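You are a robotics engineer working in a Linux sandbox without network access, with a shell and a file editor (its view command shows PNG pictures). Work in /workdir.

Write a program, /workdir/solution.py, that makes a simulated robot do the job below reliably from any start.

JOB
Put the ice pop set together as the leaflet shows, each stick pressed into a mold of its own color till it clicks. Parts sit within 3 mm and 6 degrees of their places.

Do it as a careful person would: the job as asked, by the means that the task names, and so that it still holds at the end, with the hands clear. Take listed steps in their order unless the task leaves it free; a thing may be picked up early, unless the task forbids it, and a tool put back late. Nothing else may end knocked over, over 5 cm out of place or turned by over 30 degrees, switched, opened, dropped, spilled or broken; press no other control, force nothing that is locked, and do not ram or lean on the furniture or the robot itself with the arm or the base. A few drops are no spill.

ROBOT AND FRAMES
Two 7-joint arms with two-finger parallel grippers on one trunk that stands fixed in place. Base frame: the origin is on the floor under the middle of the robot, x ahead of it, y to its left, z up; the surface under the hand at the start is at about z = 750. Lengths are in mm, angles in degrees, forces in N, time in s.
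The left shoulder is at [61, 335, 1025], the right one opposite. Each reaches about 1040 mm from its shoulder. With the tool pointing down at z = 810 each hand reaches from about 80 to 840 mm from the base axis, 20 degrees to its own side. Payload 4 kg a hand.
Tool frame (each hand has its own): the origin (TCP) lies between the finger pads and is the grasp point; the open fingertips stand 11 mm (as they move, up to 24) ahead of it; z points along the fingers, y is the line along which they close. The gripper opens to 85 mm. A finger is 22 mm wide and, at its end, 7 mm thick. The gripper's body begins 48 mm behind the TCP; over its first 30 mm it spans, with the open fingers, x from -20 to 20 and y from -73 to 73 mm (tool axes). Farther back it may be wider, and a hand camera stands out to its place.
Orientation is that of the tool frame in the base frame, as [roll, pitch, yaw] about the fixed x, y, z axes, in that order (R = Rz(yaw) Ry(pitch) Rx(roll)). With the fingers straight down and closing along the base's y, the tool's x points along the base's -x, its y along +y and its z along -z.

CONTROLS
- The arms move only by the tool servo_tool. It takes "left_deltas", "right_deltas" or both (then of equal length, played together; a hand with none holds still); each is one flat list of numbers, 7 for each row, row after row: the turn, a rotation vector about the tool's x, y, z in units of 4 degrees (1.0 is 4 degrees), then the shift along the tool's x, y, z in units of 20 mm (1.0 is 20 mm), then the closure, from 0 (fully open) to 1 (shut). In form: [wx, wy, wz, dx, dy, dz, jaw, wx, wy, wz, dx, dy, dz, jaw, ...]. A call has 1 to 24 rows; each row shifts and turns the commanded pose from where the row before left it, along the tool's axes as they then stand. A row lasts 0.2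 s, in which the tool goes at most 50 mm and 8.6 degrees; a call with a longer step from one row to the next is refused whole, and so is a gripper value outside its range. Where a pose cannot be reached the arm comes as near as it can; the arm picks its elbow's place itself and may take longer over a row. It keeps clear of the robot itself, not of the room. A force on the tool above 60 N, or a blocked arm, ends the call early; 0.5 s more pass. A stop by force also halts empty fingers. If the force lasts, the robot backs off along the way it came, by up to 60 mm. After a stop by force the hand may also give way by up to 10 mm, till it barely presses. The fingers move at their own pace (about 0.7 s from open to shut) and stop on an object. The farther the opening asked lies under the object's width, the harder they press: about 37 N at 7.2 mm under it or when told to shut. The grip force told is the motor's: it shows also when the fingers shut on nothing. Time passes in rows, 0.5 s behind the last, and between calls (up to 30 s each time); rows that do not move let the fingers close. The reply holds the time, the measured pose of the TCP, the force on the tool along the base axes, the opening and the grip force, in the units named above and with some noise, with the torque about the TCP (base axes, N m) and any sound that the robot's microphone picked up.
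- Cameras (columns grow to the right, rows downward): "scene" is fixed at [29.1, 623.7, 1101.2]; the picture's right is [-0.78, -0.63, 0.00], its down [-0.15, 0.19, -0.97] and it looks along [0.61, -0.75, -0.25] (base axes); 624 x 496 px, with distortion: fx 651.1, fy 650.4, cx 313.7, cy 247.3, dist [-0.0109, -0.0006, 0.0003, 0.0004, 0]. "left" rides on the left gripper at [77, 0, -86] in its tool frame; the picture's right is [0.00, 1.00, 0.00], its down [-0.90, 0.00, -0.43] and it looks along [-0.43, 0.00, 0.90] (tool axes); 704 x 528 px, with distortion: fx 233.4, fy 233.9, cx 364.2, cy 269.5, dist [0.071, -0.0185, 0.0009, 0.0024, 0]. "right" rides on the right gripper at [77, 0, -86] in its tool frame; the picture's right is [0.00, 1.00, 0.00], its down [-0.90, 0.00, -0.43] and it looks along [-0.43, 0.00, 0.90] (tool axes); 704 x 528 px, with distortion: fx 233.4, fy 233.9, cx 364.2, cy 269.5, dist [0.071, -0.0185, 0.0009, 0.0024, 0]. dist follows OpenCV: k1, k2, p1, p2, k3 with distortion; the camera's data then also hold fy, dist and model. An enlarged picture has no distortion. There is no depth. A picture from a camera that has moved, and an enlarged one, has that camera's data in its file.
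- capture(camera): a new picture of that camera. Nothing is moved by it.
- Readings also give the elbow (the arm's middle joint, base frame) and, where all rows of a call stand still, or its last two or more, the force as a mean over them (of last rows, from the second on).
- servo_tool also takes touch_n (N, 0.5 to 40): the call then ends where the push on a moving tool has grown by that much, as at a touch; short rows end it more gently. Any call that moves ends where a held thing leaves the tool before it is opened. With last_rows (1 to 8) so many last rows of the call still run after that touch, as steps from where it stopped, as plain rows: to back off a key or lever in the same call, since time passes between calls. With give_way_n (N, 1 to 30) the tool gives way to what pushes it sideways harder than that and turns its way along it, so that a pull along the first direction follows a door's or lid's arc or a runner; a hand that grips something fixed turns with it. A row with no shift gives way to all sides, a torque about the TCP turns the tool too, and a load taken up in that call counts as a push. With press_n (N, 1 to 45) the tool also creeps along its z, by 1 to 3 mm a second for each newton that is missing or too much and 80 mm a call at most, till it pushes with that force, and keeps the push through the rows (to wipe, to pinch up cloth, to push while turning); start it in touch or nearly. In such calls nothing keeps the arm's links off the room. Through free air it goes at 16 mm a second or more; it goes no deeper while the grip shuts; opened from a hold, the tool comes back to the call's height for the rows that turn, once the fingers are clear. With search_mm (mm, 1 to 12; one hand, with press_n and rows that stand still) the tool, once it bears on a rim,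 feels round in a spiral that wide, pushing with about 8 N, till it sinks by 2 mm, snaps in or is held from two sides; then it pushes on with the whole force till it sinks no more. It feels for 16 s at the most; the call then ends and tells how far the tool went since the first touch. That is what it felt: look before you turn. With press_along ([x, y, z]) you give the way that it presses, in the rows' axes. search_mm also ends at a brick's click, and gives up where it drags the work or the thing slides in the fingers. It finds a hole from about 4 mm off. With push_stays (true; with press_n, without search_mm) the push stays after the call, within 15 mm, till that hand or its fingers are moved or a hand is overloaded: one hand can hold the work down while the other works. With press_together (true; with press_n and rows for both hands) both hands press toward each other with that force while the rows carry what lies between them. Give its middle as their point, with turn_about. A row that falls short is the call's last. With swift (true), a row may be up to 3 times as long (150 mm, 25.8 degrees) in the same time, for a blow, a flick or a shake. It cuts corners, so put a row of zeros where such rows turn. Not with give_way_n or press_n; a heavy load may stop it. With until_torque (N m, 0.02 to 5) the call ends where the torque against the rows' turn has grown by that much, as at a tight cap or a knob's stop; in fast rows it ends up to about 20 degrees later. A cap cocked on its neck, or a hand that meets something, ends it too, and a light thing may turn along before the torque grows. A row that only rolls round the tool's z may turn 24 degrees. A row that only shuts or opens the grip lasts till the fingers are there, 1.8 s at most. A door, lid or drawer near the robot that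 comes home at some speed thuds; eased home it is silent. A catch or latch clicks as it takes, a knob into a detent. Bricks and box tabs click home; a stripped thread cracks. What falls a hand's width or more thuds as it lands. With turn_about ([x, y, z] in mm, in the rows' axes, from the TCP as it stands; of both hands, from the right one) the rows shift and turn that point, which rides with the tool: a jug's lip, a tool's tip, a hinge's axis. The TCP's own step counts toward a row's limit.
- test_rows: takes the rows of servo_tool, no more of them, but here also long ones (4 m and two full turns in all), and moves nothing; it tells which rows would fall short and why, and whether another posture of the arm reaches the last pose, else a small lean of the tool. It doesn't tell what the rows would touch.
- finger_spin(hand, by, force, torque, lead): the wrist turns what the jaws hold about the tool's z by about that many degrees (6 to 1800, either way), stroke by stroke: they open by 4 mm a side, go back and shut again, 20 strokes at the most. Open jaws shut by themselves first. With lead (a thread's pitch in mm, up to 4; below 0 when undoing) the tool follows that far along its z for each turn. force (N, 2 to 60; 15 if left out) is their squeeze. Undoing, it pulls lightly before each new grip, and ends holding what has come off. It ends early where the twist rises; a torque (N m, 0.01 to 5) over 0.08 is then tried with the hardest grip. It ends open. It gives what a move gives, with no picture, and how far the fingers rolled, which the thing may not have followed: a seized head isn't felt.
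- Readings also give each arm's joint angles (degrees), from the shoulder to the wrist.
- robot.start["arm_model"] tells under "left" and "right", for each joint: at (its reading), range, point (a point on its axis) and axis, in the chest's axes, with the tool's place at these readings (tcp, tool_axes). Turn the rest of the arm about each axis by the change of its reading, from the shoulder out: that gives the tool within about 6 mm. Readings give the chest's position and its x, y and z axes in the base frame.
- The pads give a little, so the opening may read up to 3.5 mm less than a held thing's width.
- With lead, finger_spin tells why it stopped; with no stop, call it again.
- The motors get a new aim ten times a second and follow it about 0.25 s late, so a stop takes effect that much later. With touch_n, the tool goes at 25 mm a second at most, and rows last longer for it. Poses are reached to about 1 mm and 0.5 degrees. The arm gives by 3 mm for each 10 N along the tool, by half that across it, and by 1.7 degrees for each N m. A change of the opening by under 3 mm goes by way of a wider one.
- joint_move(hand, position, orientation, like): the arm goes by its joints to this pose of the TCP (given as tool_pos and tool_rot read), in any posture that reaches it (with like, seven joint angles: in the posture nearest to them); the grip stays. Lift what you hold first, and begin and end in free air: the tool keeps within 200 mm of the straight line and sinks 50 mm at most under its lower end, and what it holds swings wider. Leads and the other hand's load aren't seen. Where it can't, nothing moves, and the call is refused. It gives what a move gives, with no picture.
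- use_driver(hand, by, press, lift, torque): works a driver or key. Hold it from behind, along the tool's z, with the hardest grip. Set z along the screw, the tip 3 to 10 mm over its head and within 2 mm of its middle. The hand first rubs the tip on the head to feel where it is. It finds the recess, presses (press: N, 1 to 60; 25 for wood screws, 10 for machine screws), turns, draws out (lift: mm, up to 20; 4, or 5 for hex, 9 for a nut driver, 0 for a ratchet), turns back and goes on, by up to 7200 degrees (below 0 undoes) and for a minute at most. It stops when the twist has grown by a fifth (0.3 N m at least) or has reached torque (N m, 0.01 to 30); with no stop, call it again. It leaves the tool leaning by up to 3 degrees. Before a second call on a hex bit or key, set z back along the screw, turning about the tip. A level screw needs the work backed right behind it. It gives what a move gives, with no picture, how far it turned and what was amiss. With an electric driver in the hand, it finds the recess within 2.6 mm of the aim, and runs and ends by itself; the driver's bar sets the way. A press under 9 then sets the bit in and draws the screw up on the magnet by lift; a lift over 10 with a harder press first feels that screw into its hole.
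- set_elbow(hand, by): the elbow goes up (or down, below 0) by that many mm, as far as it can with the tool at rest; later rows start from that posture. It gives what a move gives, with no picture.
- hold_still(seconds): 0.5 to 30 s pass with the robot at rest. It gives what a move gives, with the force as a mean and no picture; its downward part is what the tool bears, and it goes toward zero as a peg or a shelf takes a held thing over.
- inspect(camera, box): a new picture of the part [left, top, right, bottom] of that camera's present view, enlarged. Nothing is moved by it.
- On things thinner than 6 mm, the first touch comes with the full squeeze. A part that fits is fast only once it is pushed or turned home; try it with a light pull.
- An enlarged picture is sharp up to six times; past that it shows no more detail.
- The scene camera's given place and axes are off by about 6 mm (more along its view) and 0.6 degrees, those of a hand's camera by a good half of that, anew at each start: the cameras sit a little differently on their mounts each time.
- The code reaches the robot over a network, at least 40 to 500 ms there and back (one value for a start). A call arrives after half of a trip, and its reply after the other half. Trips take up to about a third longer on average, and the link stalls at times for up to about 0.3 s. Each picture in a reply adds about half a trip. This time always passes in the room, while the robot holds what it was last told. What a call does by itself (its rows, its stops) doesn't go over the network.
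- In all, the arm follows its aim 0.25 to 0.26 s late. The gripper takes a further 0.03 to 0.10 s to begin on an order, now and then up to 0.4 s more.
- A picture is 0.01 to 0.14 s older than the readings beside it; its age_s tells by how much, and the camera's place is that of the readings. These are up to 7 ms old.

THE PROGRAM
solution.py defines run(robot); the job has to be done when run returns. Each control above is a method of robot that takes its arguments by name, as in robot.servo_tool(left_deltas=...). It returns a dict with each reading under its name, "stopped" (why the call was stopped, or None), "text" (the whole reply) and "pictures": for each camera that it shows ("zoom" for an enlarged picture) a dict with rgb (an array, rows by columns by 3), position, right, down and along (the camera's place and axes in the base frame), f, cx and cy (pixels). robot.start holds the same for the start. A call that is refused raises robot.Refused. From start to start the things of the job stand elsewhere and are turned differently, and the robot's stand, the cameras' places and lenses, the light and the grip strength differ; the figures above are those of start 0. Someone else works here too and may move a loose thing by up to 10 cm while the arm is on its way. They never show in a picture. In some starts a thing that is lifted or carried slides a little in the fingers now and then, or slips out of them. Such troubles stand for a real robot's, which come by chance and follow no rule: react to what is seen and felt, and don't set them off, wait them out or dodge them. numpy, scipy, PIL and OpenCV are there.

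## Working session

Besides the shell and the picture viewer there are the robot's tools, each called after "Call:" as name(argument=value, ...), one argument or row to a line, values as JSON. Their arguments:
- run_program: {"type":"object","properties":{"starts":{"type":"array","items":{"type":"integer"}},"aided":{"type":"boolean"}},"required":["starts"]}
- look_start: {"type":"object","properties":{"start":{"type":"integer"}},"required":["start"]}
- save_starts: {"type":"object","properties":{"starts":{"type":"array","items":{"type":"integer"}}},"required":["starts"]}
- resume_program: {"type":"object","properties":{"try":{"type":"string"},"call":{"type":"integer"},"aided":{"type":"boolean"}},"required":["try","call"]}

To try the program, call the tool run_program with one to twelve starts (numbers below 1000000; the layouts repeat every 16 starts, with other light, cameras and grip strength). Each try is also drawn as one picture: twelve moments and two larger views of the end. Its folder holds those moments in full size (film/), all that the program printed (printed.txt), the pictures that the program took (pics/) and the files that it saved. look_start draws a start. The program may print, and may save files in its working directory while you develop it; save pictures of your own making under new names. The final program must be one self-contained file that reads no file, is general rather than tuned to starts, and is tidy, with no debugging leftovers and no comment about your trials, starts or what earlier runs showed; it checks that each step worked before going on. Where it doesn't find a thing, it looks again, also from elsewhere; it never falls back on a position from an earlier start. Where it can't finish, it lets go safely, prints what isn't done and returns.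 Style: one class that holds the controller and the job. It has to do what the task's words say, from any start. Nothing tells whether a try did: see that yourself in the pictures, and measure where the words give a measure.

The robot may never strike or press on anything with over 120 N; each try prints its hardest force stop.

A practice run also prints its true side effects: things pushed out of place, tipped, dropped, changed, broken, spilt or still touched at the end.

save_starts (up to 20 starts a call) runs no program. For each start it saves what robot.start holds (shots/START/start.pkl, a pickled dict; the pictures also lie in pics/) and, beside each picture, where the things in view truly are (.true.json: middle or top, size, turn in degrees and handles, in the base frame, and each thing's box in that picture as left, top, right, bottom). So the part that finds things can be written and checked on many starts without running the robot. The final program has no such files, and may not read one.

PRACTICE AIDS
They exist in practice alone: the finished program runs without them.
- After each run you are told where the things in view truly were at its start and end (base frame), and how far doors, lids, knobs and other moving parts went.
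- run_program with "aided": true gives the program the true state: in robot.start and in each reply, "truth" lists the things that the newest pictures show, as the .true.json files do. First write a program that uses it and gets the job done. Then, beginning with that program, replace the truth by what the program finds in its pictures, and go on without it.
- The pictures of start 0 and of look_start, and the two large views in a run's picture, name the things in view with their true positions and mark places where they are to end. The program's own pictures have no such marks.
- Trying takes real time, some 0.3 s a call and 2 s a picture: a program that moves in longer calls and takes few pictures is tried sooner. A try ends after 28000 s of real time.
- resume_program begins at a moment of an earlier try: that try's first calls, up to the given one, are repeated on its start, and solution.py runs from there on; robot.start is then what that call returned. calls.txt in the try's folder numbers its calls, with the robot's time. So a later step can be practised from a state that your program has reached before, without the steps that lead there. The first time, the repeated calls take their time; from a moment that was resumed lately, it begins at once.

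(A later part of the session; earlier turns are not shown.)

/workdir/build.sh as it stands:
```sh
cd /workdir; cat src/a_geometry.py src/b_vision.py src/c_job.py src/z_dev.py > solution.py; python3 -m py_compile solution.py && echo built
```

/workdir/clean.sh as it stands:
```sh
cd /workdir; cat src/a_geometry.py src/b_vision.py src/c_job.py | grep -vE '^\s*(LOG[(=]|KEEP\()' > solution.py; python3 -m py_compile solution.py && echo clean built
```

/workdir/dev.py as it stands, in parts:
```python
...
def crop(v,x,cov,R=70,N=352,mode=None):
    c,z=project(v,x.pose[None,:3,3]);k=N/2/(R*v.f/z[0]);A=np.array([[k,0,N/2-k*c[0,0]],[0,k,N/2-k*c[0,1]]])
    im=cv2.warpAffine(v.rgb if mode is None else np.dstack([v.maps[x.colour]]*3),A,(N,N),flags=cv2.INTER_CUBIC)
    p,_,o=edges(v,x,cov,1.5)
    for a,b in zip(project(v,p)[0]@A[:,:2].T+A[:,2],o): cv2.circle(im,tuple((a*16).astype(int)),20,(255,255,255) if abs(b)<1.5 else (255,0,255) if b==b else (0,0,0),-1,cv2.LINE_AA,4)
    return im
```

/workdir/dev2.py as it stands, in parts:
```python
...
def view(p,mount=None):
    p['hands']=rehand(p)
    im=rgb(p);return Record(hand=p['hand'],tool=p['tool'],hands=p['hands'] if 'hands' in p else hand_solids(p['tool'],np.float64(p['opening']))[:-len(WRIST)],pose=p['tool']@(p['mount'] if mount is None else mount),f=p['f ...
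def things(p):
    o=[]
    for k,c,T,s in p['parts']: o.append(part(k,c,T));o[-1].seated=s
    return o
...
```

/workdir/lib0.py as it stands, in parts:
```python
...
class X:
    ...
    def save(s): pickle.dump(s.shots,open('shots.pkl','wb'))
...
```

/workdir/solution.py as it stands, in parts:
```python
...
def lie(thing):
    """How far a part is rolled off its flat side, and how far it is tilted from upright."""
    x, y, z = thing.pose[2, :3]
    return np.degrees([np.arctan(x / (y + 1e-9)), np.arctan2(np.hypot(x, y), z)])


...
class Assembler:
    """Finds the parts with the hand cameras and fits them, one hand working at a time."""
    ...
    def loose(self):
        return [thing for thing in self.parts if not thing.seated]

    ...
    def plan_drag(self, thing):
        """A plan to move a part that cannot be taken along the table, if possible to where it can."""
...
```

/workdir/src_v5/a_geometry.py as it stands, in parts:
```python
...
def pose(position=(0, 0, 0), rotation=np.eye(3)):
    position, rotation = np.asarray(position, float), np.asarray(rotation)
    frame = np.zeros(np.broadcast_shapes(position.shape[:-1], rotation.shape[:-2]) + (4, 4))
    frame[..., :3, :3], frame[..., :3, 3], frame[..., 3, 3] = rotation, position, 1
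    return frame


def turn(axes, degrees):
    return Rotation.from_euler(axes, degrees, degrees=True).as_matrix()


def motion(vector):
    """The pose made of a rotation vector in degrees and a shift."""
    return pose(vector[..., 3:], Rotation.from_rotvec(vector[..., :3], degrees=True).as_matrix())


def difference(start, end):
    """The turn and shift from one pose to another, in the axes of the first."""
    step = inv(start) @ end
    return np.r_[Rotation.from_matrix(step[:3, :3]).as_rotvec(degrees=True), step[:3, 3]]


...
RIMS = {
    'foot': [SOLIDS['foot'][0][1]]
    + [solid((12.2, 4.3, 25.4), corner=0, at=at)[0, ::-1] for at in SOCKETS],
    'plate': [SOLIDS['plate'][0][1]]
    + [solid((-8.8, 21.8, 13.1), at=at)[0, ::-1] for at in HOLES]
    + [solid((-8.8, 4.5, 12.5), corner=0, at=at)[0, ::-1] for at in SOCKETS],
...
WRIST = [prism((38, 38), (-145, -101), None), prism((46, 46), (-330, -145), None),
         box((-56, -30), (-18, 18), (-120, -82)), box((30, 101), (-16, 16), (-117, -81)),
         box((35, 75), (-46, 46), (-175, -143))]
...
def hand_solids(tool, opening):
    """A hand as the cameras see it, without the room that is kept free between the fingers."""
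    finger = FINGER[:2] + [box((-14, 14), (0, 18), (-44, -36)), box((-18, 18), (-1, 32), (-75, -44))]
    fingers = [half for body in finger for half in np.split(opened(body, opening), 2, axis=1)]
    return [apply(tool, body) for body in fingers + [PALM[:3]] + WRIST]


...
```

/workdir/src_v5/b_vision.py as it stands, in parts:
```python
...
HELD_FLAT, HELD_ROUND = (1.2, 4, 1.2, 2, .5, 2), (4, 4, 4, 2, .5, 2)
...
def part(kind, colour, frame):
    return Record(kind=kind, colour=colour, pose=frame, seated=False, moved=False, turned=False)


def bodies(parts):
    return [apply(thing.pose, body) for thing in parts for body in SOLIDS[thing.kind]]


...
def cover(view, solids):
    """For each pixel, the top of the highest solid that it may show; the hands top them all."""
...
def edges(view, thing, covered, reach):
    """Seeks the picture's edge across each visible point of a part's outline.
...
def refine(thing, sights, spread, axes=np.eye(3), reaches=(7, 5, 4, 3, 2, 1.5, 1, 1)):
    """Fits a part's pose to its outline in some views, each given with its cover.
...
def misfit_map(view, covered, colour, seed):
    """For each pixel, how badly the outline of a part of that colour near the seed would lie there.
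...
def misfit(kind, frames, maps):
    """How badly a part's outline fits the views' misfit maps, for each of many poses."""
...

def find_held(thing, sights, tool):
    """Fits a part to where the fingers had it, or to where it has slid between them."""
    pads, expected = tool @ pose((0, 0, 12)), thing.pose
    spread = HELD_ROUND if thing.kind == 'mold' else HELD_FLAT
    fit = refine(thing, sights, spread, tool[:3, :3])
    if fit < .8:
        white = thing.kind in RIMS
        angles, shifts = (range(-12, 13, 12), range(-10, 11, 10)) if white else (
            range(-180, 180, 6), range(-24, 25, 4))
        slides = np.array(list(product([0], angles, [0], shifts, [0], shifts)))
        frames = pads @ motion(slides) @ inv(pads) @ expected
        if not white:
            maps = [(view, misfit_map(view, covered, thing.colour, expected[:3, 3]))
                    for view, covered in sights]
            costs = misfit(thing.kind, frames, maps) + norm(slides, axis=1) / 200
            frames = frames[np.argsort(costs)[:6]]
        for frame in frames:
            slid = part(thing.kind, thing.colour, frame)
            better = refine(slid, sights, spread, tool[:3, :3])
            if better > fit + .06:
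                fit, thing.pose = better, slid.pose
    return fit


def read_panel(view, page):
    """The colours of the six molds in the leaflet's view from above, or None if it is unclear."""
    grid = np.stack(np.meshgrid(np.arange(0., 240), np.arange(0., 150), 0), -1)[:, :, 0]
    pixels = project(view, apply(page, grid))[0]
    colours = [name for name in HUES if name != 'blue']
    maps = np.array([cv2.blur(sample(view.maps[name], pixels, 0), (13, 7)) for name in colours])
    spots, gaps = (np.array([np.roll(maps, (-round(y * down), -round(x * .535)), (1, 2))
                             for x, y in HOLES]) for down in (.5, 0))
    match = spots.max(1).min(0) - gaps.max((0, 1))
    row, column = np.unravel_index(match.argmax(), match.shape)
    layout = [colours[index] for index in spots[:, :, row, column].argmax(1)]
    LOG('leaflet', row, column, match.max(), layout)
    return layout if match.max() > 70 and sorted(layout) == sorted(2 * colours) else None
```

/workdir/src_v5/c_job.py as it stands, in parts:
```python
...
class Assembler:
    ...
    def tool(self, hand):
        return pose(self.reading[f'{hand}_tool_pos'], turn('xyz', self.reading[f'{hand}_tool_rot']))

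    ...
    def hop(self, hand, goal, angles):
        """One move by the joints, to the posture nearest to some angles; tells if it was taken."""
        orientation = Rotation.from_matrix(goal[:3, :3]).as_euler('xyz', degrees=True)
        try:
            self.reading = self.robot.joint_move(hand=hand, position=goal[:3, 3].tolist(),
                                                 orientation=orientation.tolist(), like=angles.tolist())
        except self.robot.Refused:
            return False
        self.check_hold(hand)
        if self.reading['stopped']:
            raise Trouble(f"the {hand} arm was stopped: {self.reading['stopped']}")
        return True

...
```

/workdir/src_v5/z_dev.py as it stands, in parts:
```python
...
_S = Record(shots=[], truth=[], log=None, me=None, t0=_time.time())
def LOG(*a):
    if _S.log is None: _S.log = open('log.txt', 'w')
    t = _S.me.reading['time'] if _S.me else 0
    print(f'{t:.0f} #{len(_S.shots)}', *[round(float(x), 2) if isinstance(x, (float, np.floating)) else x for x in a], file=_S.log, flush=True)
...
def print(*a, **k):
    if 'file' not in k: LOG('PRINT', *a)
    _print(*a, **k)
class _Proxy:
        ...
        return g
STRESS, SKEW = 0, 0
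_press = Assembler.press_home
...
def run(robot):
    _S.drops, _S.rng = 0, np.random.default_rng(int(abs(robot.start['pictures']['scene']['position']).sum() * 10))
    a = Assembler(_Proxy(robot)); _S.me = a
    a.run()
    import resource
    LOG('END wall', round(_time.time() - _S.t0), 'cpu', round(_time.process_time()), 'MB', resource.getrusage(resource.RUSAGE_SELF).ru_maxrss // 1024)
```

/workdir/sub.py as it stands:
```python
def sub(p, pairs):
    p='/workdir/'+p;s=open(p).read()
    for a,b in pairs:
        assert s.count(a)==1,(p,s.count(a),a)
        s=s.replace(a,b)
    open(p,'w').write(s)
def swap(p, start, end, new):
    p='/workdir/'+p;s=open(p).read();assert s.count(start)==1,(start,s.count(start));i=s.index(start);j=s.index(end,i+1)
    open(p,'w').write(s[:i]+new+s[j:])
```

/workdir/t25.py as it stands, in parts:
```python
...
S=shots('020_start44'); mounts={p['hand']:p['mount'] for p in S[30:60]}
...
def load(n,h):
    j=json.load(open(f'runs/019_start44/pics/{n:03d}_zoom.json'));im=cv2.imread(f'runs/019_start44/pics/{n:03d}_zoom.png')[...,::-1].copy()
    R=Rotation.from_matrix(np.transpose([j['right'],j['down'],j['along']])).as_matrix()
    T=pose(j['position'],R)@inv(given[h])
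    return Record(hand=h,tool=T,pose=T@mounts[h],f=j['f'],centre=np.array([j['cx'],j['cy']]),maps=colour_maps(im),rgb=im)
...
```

View /workdir/v/m.png

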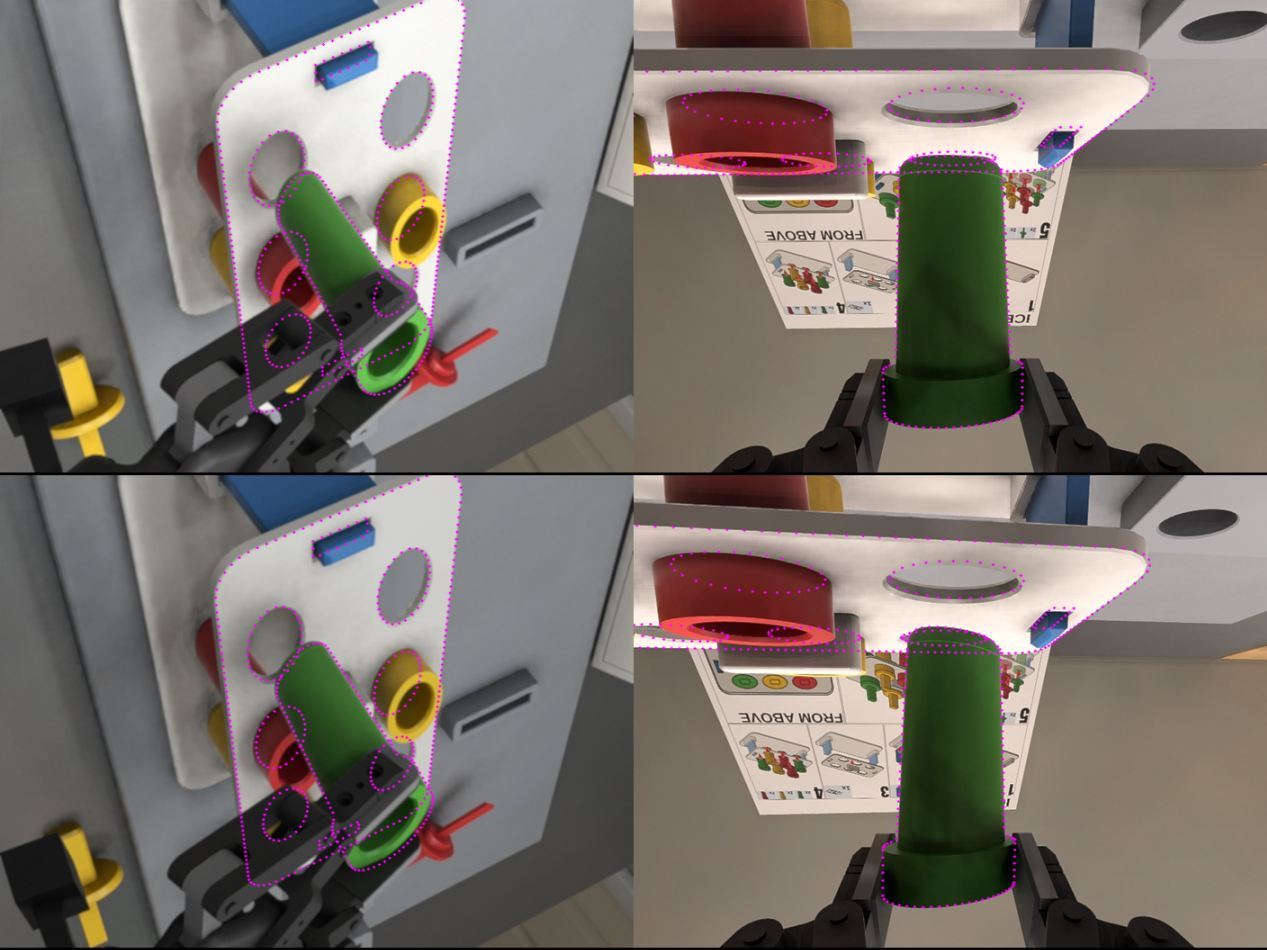

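```bash
cd /workdir && cat >> t25.py <<'EOF'
print()
def trial(m,sights,tool):
    out=[]
    for ang in (-36,-24,-12,0,12,24,36):
        t=part('mold',m.colour,m.pose@pose(rotation=turn('z',ang)))
        f=refine(t,sights,HELD_ROUND,tool[:3,:3])
        o=np.concatenate([edges(v,t,c,1.5)[2] for v,c in sights])
        out.append(f"{difference(m.pose,t.pose)[2]:4.0f}:{f:.2f}/{np.mean(abs(o)<.5):.2f}")
    print(' '.join(out))
for a,b in ((240,241),(249,250),(257,258),(266,267),(281,282),(287,288)):
    L,R=load(a,'left'),load(b,'right')
    for v,o in ((L,R),(R,L)):
        op={'left':np.float64(85),'right':np.float64(49)}
        v.hands=hand_solids(v.tool,op[v.hand])[:-len(WRIST)]+hand_solids(o.tool,op[o.hand])
    G=pose((0,12.7,40.2),turn('ZXZ',(0,105,-90)))
    m=part('mold','green',R.tool@inv(G))
    trial(m,[(v,cover(v,[])) for v in (L,R)],R.tool)
print('normal')
import re
for l in open('runs/020_start44/log.txt'):
    if 'in hand' in l:
        i=int(l.split('#')[1].split()[0]);L,R=view(S[i-2]),view(S[i-1]);h=min((S[i-2],S[i-1]),key=lambda p:p['opening'])
        ts=things(S[i-1]);t=min(ts,key=lambda t:norm(t.pose[:3,3]-h['tool'][:3,3]))
        if t.kind=='mold':
            print(round(h['opening'],1),end=' ');trial(t,[(v,cover(v,bodies([x for x in ts if x is not t]))) for v in (L,R)],h['tool'])
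EOF
python3 t25.py | tail -16; grep width runs/020_start44/log.txt | head -14 | tr '\n' ';'
```

```text
tool [488.6 143.8 943.4][ 90.6 104.4 -89.5] [ 1.   0.  -0.2] plate [537.7  81.2 852.8][-90.2   0.1  -0.1] 0.83 mold [503.9 143.3 904.1][82.1 -3.7 -0.5] 0.88 tip [506.7 143.3 861.2] grasp [-1.3 12.7 40.2][  8.6 108.  -89.4]
tool [491.8 143.  944.4][ 94.6 106.2 -89.9] [ 1.   0.1 -0.3] plate [537.8  81.2 852.7][-90.2   0.2  -0. ] 0.83 mold [504.6 143.9 903.9][64.  -4.1 -3.9] 0.9 tip [508.7 145.2 861.2] grasp [-3.6  8.2 41.5][ 30.1 111.8 -91.3]
tool [495.  141.7 944.5][ 98.5 107.  -86.6] [ 0.9  0.1 -0.3] plate [537.9  81.2 852.6][-90.4   0.2  -0.1] 0.83 mold [506.6 144.7 904.1][67.7 -1.8 -5.8] 0.85 tip [509.5 148.2 861.3] grasp [-3.   8.3 41.2][ 29.2 111.5 -91. ]
tool [496.  139.7 943.6][101.9 107.3 -86.1] [ 0.9  0.2 -0.3] plate [538.1  81.2 852.6][-90.3   0.2  -0.1] 0.84 mold [506.9 143.9 903. ][68.8 -1.8 -5.7] 0.97 tip [509.7 147.4 860.2] grasp [-3.8  7.3 41.4][ 31.6 111.9 -90.2]

 -27:0.69/0.56  -22:0.73/0.63  -12:0.92/0.73   -5:0.85/0.63    7:0.53/0.45   23:0.38/0.28   38:0.48/0.37
 -34:0.91/0.74  -29:0.83/0.67  -17:0.57/0.42   -1:0.39/0.25   14:0.39/0.30   23:0.37/0.30   38:0.34/0.24
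 -34:0.89/0.66  -27:0.81/0.71  -17:0.61/0.49   -1:0.41/0.28   14:0.37/0.32   23:0.39/0.32   36:0.33/0.26
 -35:0.92/0.73  -27:0.79/0.71  -19:0.62/0.53   -1:0.35/0.21   14:0.39/0.34   22:0.38/0.32   38:0.38/0.24
 -35:0.66/0.60  -28:0.64/0.49  -13:0.41/0.23    0:0.44/0.31   15:0.54/0.31   22:0.52/0.37   25:0.51/0.38
 -35:0.65/0.60  -30:0.68/0.51  -14:0.46/0.28    0:0.44/0.26   12:0.42/0.37   16:0.42/0.34   34:0.20/0.12
normal
38.7  -36:0.50/nan  -24:0.50/nan  -12:0.50/nan   -0:0.50/nan   12:0.50/nan   24:0.50/nan   36:0.50/nan
50.9  -31:0.55/0.36  -17:0.82/0.73   -9:0.90/0.81   -2:0.95/0.82    5:0.93/0.64   17:0.61/0.56   31:0.53/0.41
50.4  -27:0.74/0.58  -18:0.93/0.86  -13:0.96/0.87   -5:0.92/0.77   11:0.71/0.66   16:0.69/0.63   35:0.32/0.22
137 #26 width 8.1 8;186 #31 width 8.1 8;221 #36 width 10.1 10;253 #41 width 50.9 50.8;284 #46 width 51.0 50.8;318 #51 width 30.5 30.6;368 #56 width 50.7 50.8;424 #61 width 50.9 50.8;464 #66 width 30.6 30.6;484 #69 width 51.1 50.8;527 #74 width 30.4 30.6;556 #77 width 22.0 22.0;612 #82 width 22.0 22.0;665 #87 width 22.1 22.0;
numpy/_core/fromnumeric.py:3860: RuntimeWarning: Mean of empty slice.
  return _methods._mean(a, axis=axis, dtype=dtype,
numpy/_core/_methods.py:144: RuntimeWarning: invalid value encountered in scalar divide
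  ret = ret.dtype.type(ret / rcount)
```

```bash
cd /workdir && cat > e.py <<'EOF'
from sub import *
swap('src/b_vision.py','def find_held(','def read_panel(','''def find_held(thing, sights, tool):
    """Fits a part to where the fingers had it, or to where it has slid or rolled between them."""
    pads, expected, frames = tool @ pose((0, 0, 12)), thing.pose, []
    spread = HELD_ROUND if thing.kind == 'mold' else HELD_FLAT
    fit = refine(thing, sights, spread, tool[:3, :3])
    if fit < .8:
        white = thing.kind in RIMS
        angles, shifts = (range(-12, 13, 12), range(-10, 11, 10)) if white else (
            range(-180, 180, 6), range(-24, 25, 4))
        slides = np.array(list(product([0], angles, [0], shifts, [0], shifts)))
        frames = pads @ motion(slides) @ inv(pads) @ expected
        if not white:
            maps = [(view, misfit_map(view, covered, thing.colour, expected[:3, 3]))
                    for view, covered in sights]
            costs = misfit(thing.kind, frames, maps) + norm(slides, axis=1) / 200
            frames = frames[np.argsort(costs)[:6]]
    if thing.kind == 'mold' and fit < .9:
        frames = [*frames, *expected @ pose(rotation=turn('z', (15, -15, 33, -33, 55, -55, 90)))]
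    for frame in frames:
        slid = part(thing.kind, thing.colour, frame)
        better = refine(slid, sights, spread, tool[:3, :3])
        if better > fit + .05:
            fit, thing.pose = better, slid.pose
    return fit


''')
sub('src/a_geometry.py',[('''def motion(vector):''','''def roll_pitch_yaw(rotation):
    """The angles about the fixed x, y and z that make a rotation, also where the pitch is 90 degrees."""
    yaw = np.degrees(np.arctan2(rotation[1, 0], rotation[0, 0]))
    rest = turn('z', -yaw) @ rotation
    return np.r_[np.degrees(np.arctan2((-rest[1, 2], -rest[2, 0]), (rest[1, 1], rest[0, 0]))), yaw]


def motion(vector):''')])
sub('src/c_job.py',[("orientation = Rotation.from_matrix(goal[:3, :3]).as_euler('xyz', degrees=True)","orientation = roll_pitch_yaw(goal[:3, :3])")])
EOF
python3 e.py; cat sub.py; python3 - <<'EOF'
from dev2 import *
Rs=list(Rotation.random(2000).as_matrix())+[turn('xyz',(a,p,b)) for a in (0,33,180) for p in (90,-90) for b in (0,77,-120)]
print(max(abs(turn('xyz',roll_pitch_yaw(R))-R).max() for R in Rs))
EOF
for f in runs/01[2-8]*/log.txt; do echo -n "$f "; grep 'check white foot' $f | sed -n '1p;$p' | sed 's/.*True//' | tr '\n' ' '; grep -c . $f; done | cut -c1-170 | tail -36
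```

```text
def sub(p, pairs):
    p='/workdir/'+p;s=open(p).read()
    for a,b in pairs:
        assert s.count(a)==1,(p,s.count(a),a)
        s=s.replace(a,b)
    open(p,'w').write(s)
def swap(p, start, end, new):
    p='/workdir/'+p;s=open(p).read();assert s.count(start)==1,(start,s.count(start));i=s.index(start);j=s.index(end,i+1)
    open(p,'w').write(s[:i]+new+s[j:])
8.881784197001252e-16
runs/012_start10/log.txt  0.92 err [ 0.   0.2 -0.5] tilt 0/0  0.97 err [ 0.   0.2 -0.8] tilt 1/0 292
runs/012_start11/log.txt  0.94 err [ 0.2  0.1 -0.1] tilt 0/0  0.91 err [ 0.1  0.4 -0.6] tilt 1/0 420
runs/012_start12/log.txt  0.95 err [ 0.  -0.1 -0.2] tilt 0/0  0.94 err [ 0.5  0.1 -2.9] tilt 1/0 326
runs/012_start13/log.txt  0.93 err [-0.2  0.2 -0.3] tilt 0/0  0.99 err [ 0.3 -0.  -1.9] tilt 1/0 466
runs/012_start14/log.txt  0.92 err [ 0.3 -0.3 -1.2] tilt 1/0  0.97 err [ 0.7 -0.2 -1.8] tilt 1/0 286
runs/012_start15/log.txt  0.9 err [ 0.3 -0.3 -0.3] tilt 0/0  0.95 err [ 0.5  0.3 -0.8] tilt 1/0 363
runs/012_start3/log.txt  0.93 err [-0.2 -0.1 -0.5] tilt 0/0  0.97 err [-0.   0.4 -0.7] tilt 1/0 280
runs/012_start4/log.txt  0.87 err [-0.1  0.  -0.8] tilt 0/0  0.98 err [-0.4  0.4 -0.5] tilt 0/0 334
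runs/012_start7/log.txt  0.93 err [-0.2  0.3  0.4] tilt 0/0  0.96 err [ 0.1  0.2 -1.3] tilt 0/0 431
runs/013_start16/log.txt  0.92 err [ 0.1  0.2 -0.1] tilt 0/0  0.99 err [ 0.1  0.4 -0.9] tilt 0/0 279
runs/013_start17/log.txt  0.94 err [ 0.2 -0.1 -0.1] tilt 0/0  0.98 err [ 0.4  0.4 -0.4] tilt 1/0 314
runs/013_start18/log.txt  0.93 err [ 0.3  0.1 -1. ] tilt 0/0  0.97 err [ 0.4  0.5 -1.3] tilt 1/0 414
runs/013_start21/log.txt  0.95 err [ 0.1  0.2 -0.2] tilt 0/0  0.96 err [ 0.   0.3 -0.2] tilt 0/0 831
runs/013_start22/log.txt 37
runs/013_start23/log.txt  0.92 err [-0.3 -0.  -0.2] tilt 0/0  0.97 err [ 0.3  0.1 -0.8] tilt 1/0 308
runs/013_start24/log.txt  0.95 err [-0.1  0.4 -0.7] tilt 0/0  0.96 err [ 0.3  0.4 -1.6] tilt 1/0 374
runs/013_start25/log.txt  0.95 err [-0.3  0.  -0.1] tilt 0/0  0.97 err [-0.8 -0.1 -0.4] tilt 1/0 324
runs/013_start27/log.txt  0.95 err [ 0.1  0.2 -0.4] tilt 0/0  0.97 err [ 0.4 -0.2 -1.7] tilt 1/0 284
runs/013_start29/log.txt  0.83 err [-0.4  0.5  0.3] tilt 0/0  0.94 err [ 0.3  0.2 -1.8] tilt 0/0 316
runs/015_start19/log.txt  0.92 err [-0.2 -0.  -0.7] tilt 0/0  0.96 err [ 0.3 -0.3 -1.1] tilt 1/0 359
runs/015_start20/log.txt  0.88 err [-0.3 -0.1 -0.2] tilt 0/0  0.97 err [-0.5 -0.1 -0.1] tilt 0/0 530
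runs/015_start21/log.txt  0.94 err [-0.  -0.  -0.3] tilt 0/0  0.98 err [ 0.4  0.5 -1.4] tilt 1/0 555
runs/015_start22/log.txt  0.95 err [-0.2  0.3 -0.3] tilt 0/0  0.97 err [-0.9 -0.3  0.4] tilt 1/0 1671
runs/015_start26/log.txt  0.92 err [ 0.  -0.1 -0.9] tilt 1/0  0.98 err [ 0.3  0.1 -1.1] tilt 1/0 640
runs/015_start28/log.txt  0.94 err [ 0.3  0.3 -0.9] tilt 0/0  0.96 err [-0.1  0.8 -1.5] tilt 1/0 553
runs/015_start30/log.txt  0.93 err [-0.2  0.1 -0.7] tilt 0/0  0.99 err [-0.3  0.6 -0.3] tilt 0/0 340
runs/015_start31/log.txt  0.88 err [ 0.1  0.2 -0.5] tilt 0/0  0.83 err [ 0.5  0.2 -1.2] tilt 1/0 520
runs/015_start32/log.txt  0.93 err [-0.3  0.2 -0.5] tilt 0/0  0.99 err [ 0.2  0.3 -1.8] tilt 0/0 491
runs/015_start33/log.txt  0.94 err [ 0.4  0.3 -0.4] tilt 0/0  0.97 err [ 0.4  0.5 -1.4] tilt 1/0 491
runs/016_start34/log.txt  0.92 err [-0.3  0.2  0.2] tilt 0/0  0.97 err [-0.4 -0.2 -0.3] tilt 1/0 746
runs/016_start35/log.txt  0.92 err [ 0.1 -0.  -0.4] tilt 0/0  0.94 err [ 0.9  0.  -1.7] tilt 1/0 320
runs/016_start36/log.txt  0.89 err [ 0.2  0.1 -0.5] tilt 0/0  0.96 err [-0.   0.2 -1.4] tilt 1/0 469
runs/018_start36/log.txt  0.94 err [-0.2  0.5 -0.5] tilt 0/0  0.99 err [-0.3  0.1 -0.1] tilt 0/0 1850
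```

```bash
cd /workdir && python3 - <<'EOF'
from PIL import Image
a=Image.open('runs/018_start36/film.png').crop((60,600,580,1000));b=Image.open('runs/015_start22/film.png').crop((60,600,580,1000))
M=Image.new('RGB',(1040,400));M.paste(a,(0,0));M.paste(b,(520,0));M.resize((1456,560),Image.LANCZOS).save('v/m.png')
EOF
```

```text
(no output)
```

View /workdir/v/m.png

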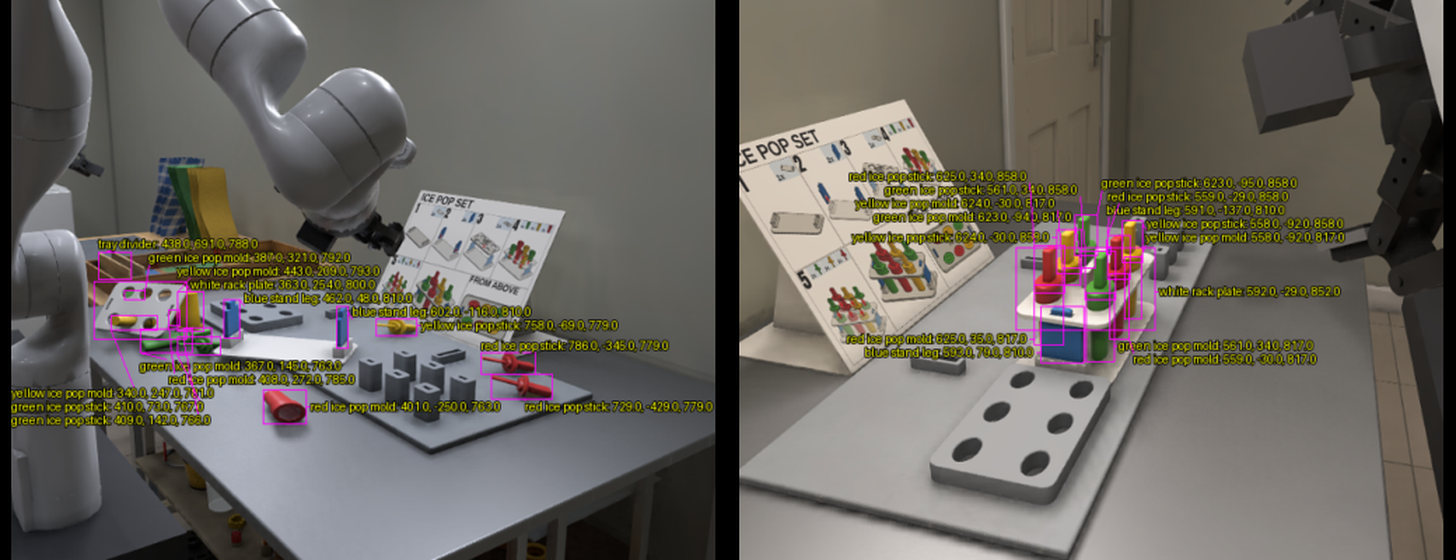

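```bash
cd /workdir && cat > e.py <<'EOF'
from sub import *
sub('src/z_dev.py',[("STRESS, SKEW = 0, 0","""STRESS, SKEW, DRAGS = 0, 0, 1
_next = Assembler.next_plan
def _dragging(self):
    free = [p for p in self.places if not p.thing]
    if _S.watch:
        k, c, at, shift = _S.watch; _S.watch = None
        now = min((t.pose for t in self.loose() if (t.kind, t.colour) == (k, c)), key=lambda T: norm(T[:3, 3] - at[:3, 3] - shift), default=at)
        LOG('DRAG RESULT', c, k, 'wanted', shift, 'got', (now - at)[:3, 3], 'turned', difference(at, now)[:3])
    if DRAGS and free and free[0].kind in ('mold', 'stick') and free[0].kind not in _S.dragged and _S.odd:
        for thing in self.loose():
            if thing.kind == free[0].kind and lie(thing)[1] > 60:
                plan = self.plan_drag(thing)
                if plan:
                    _S.dragged.add(thing.kind); _S.watch = (thing.kind, thing.colour, thing.pose, plan.shift); LOG('FORCED DRAG')
                    return plan
    return _next(self)
Assembler.next_plan = _dragging"""),
("    a = Assembler(_Proxy(robot))","    _S.dragged, _S.watch, _S.odd = set(), None, _S.rng.random() < .5\n    a = Assembler(_Proxy(robot))")])
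EOF
python3 e.py && sh build.sh && python3 -m py_compile solution.py
```

```text
built
```

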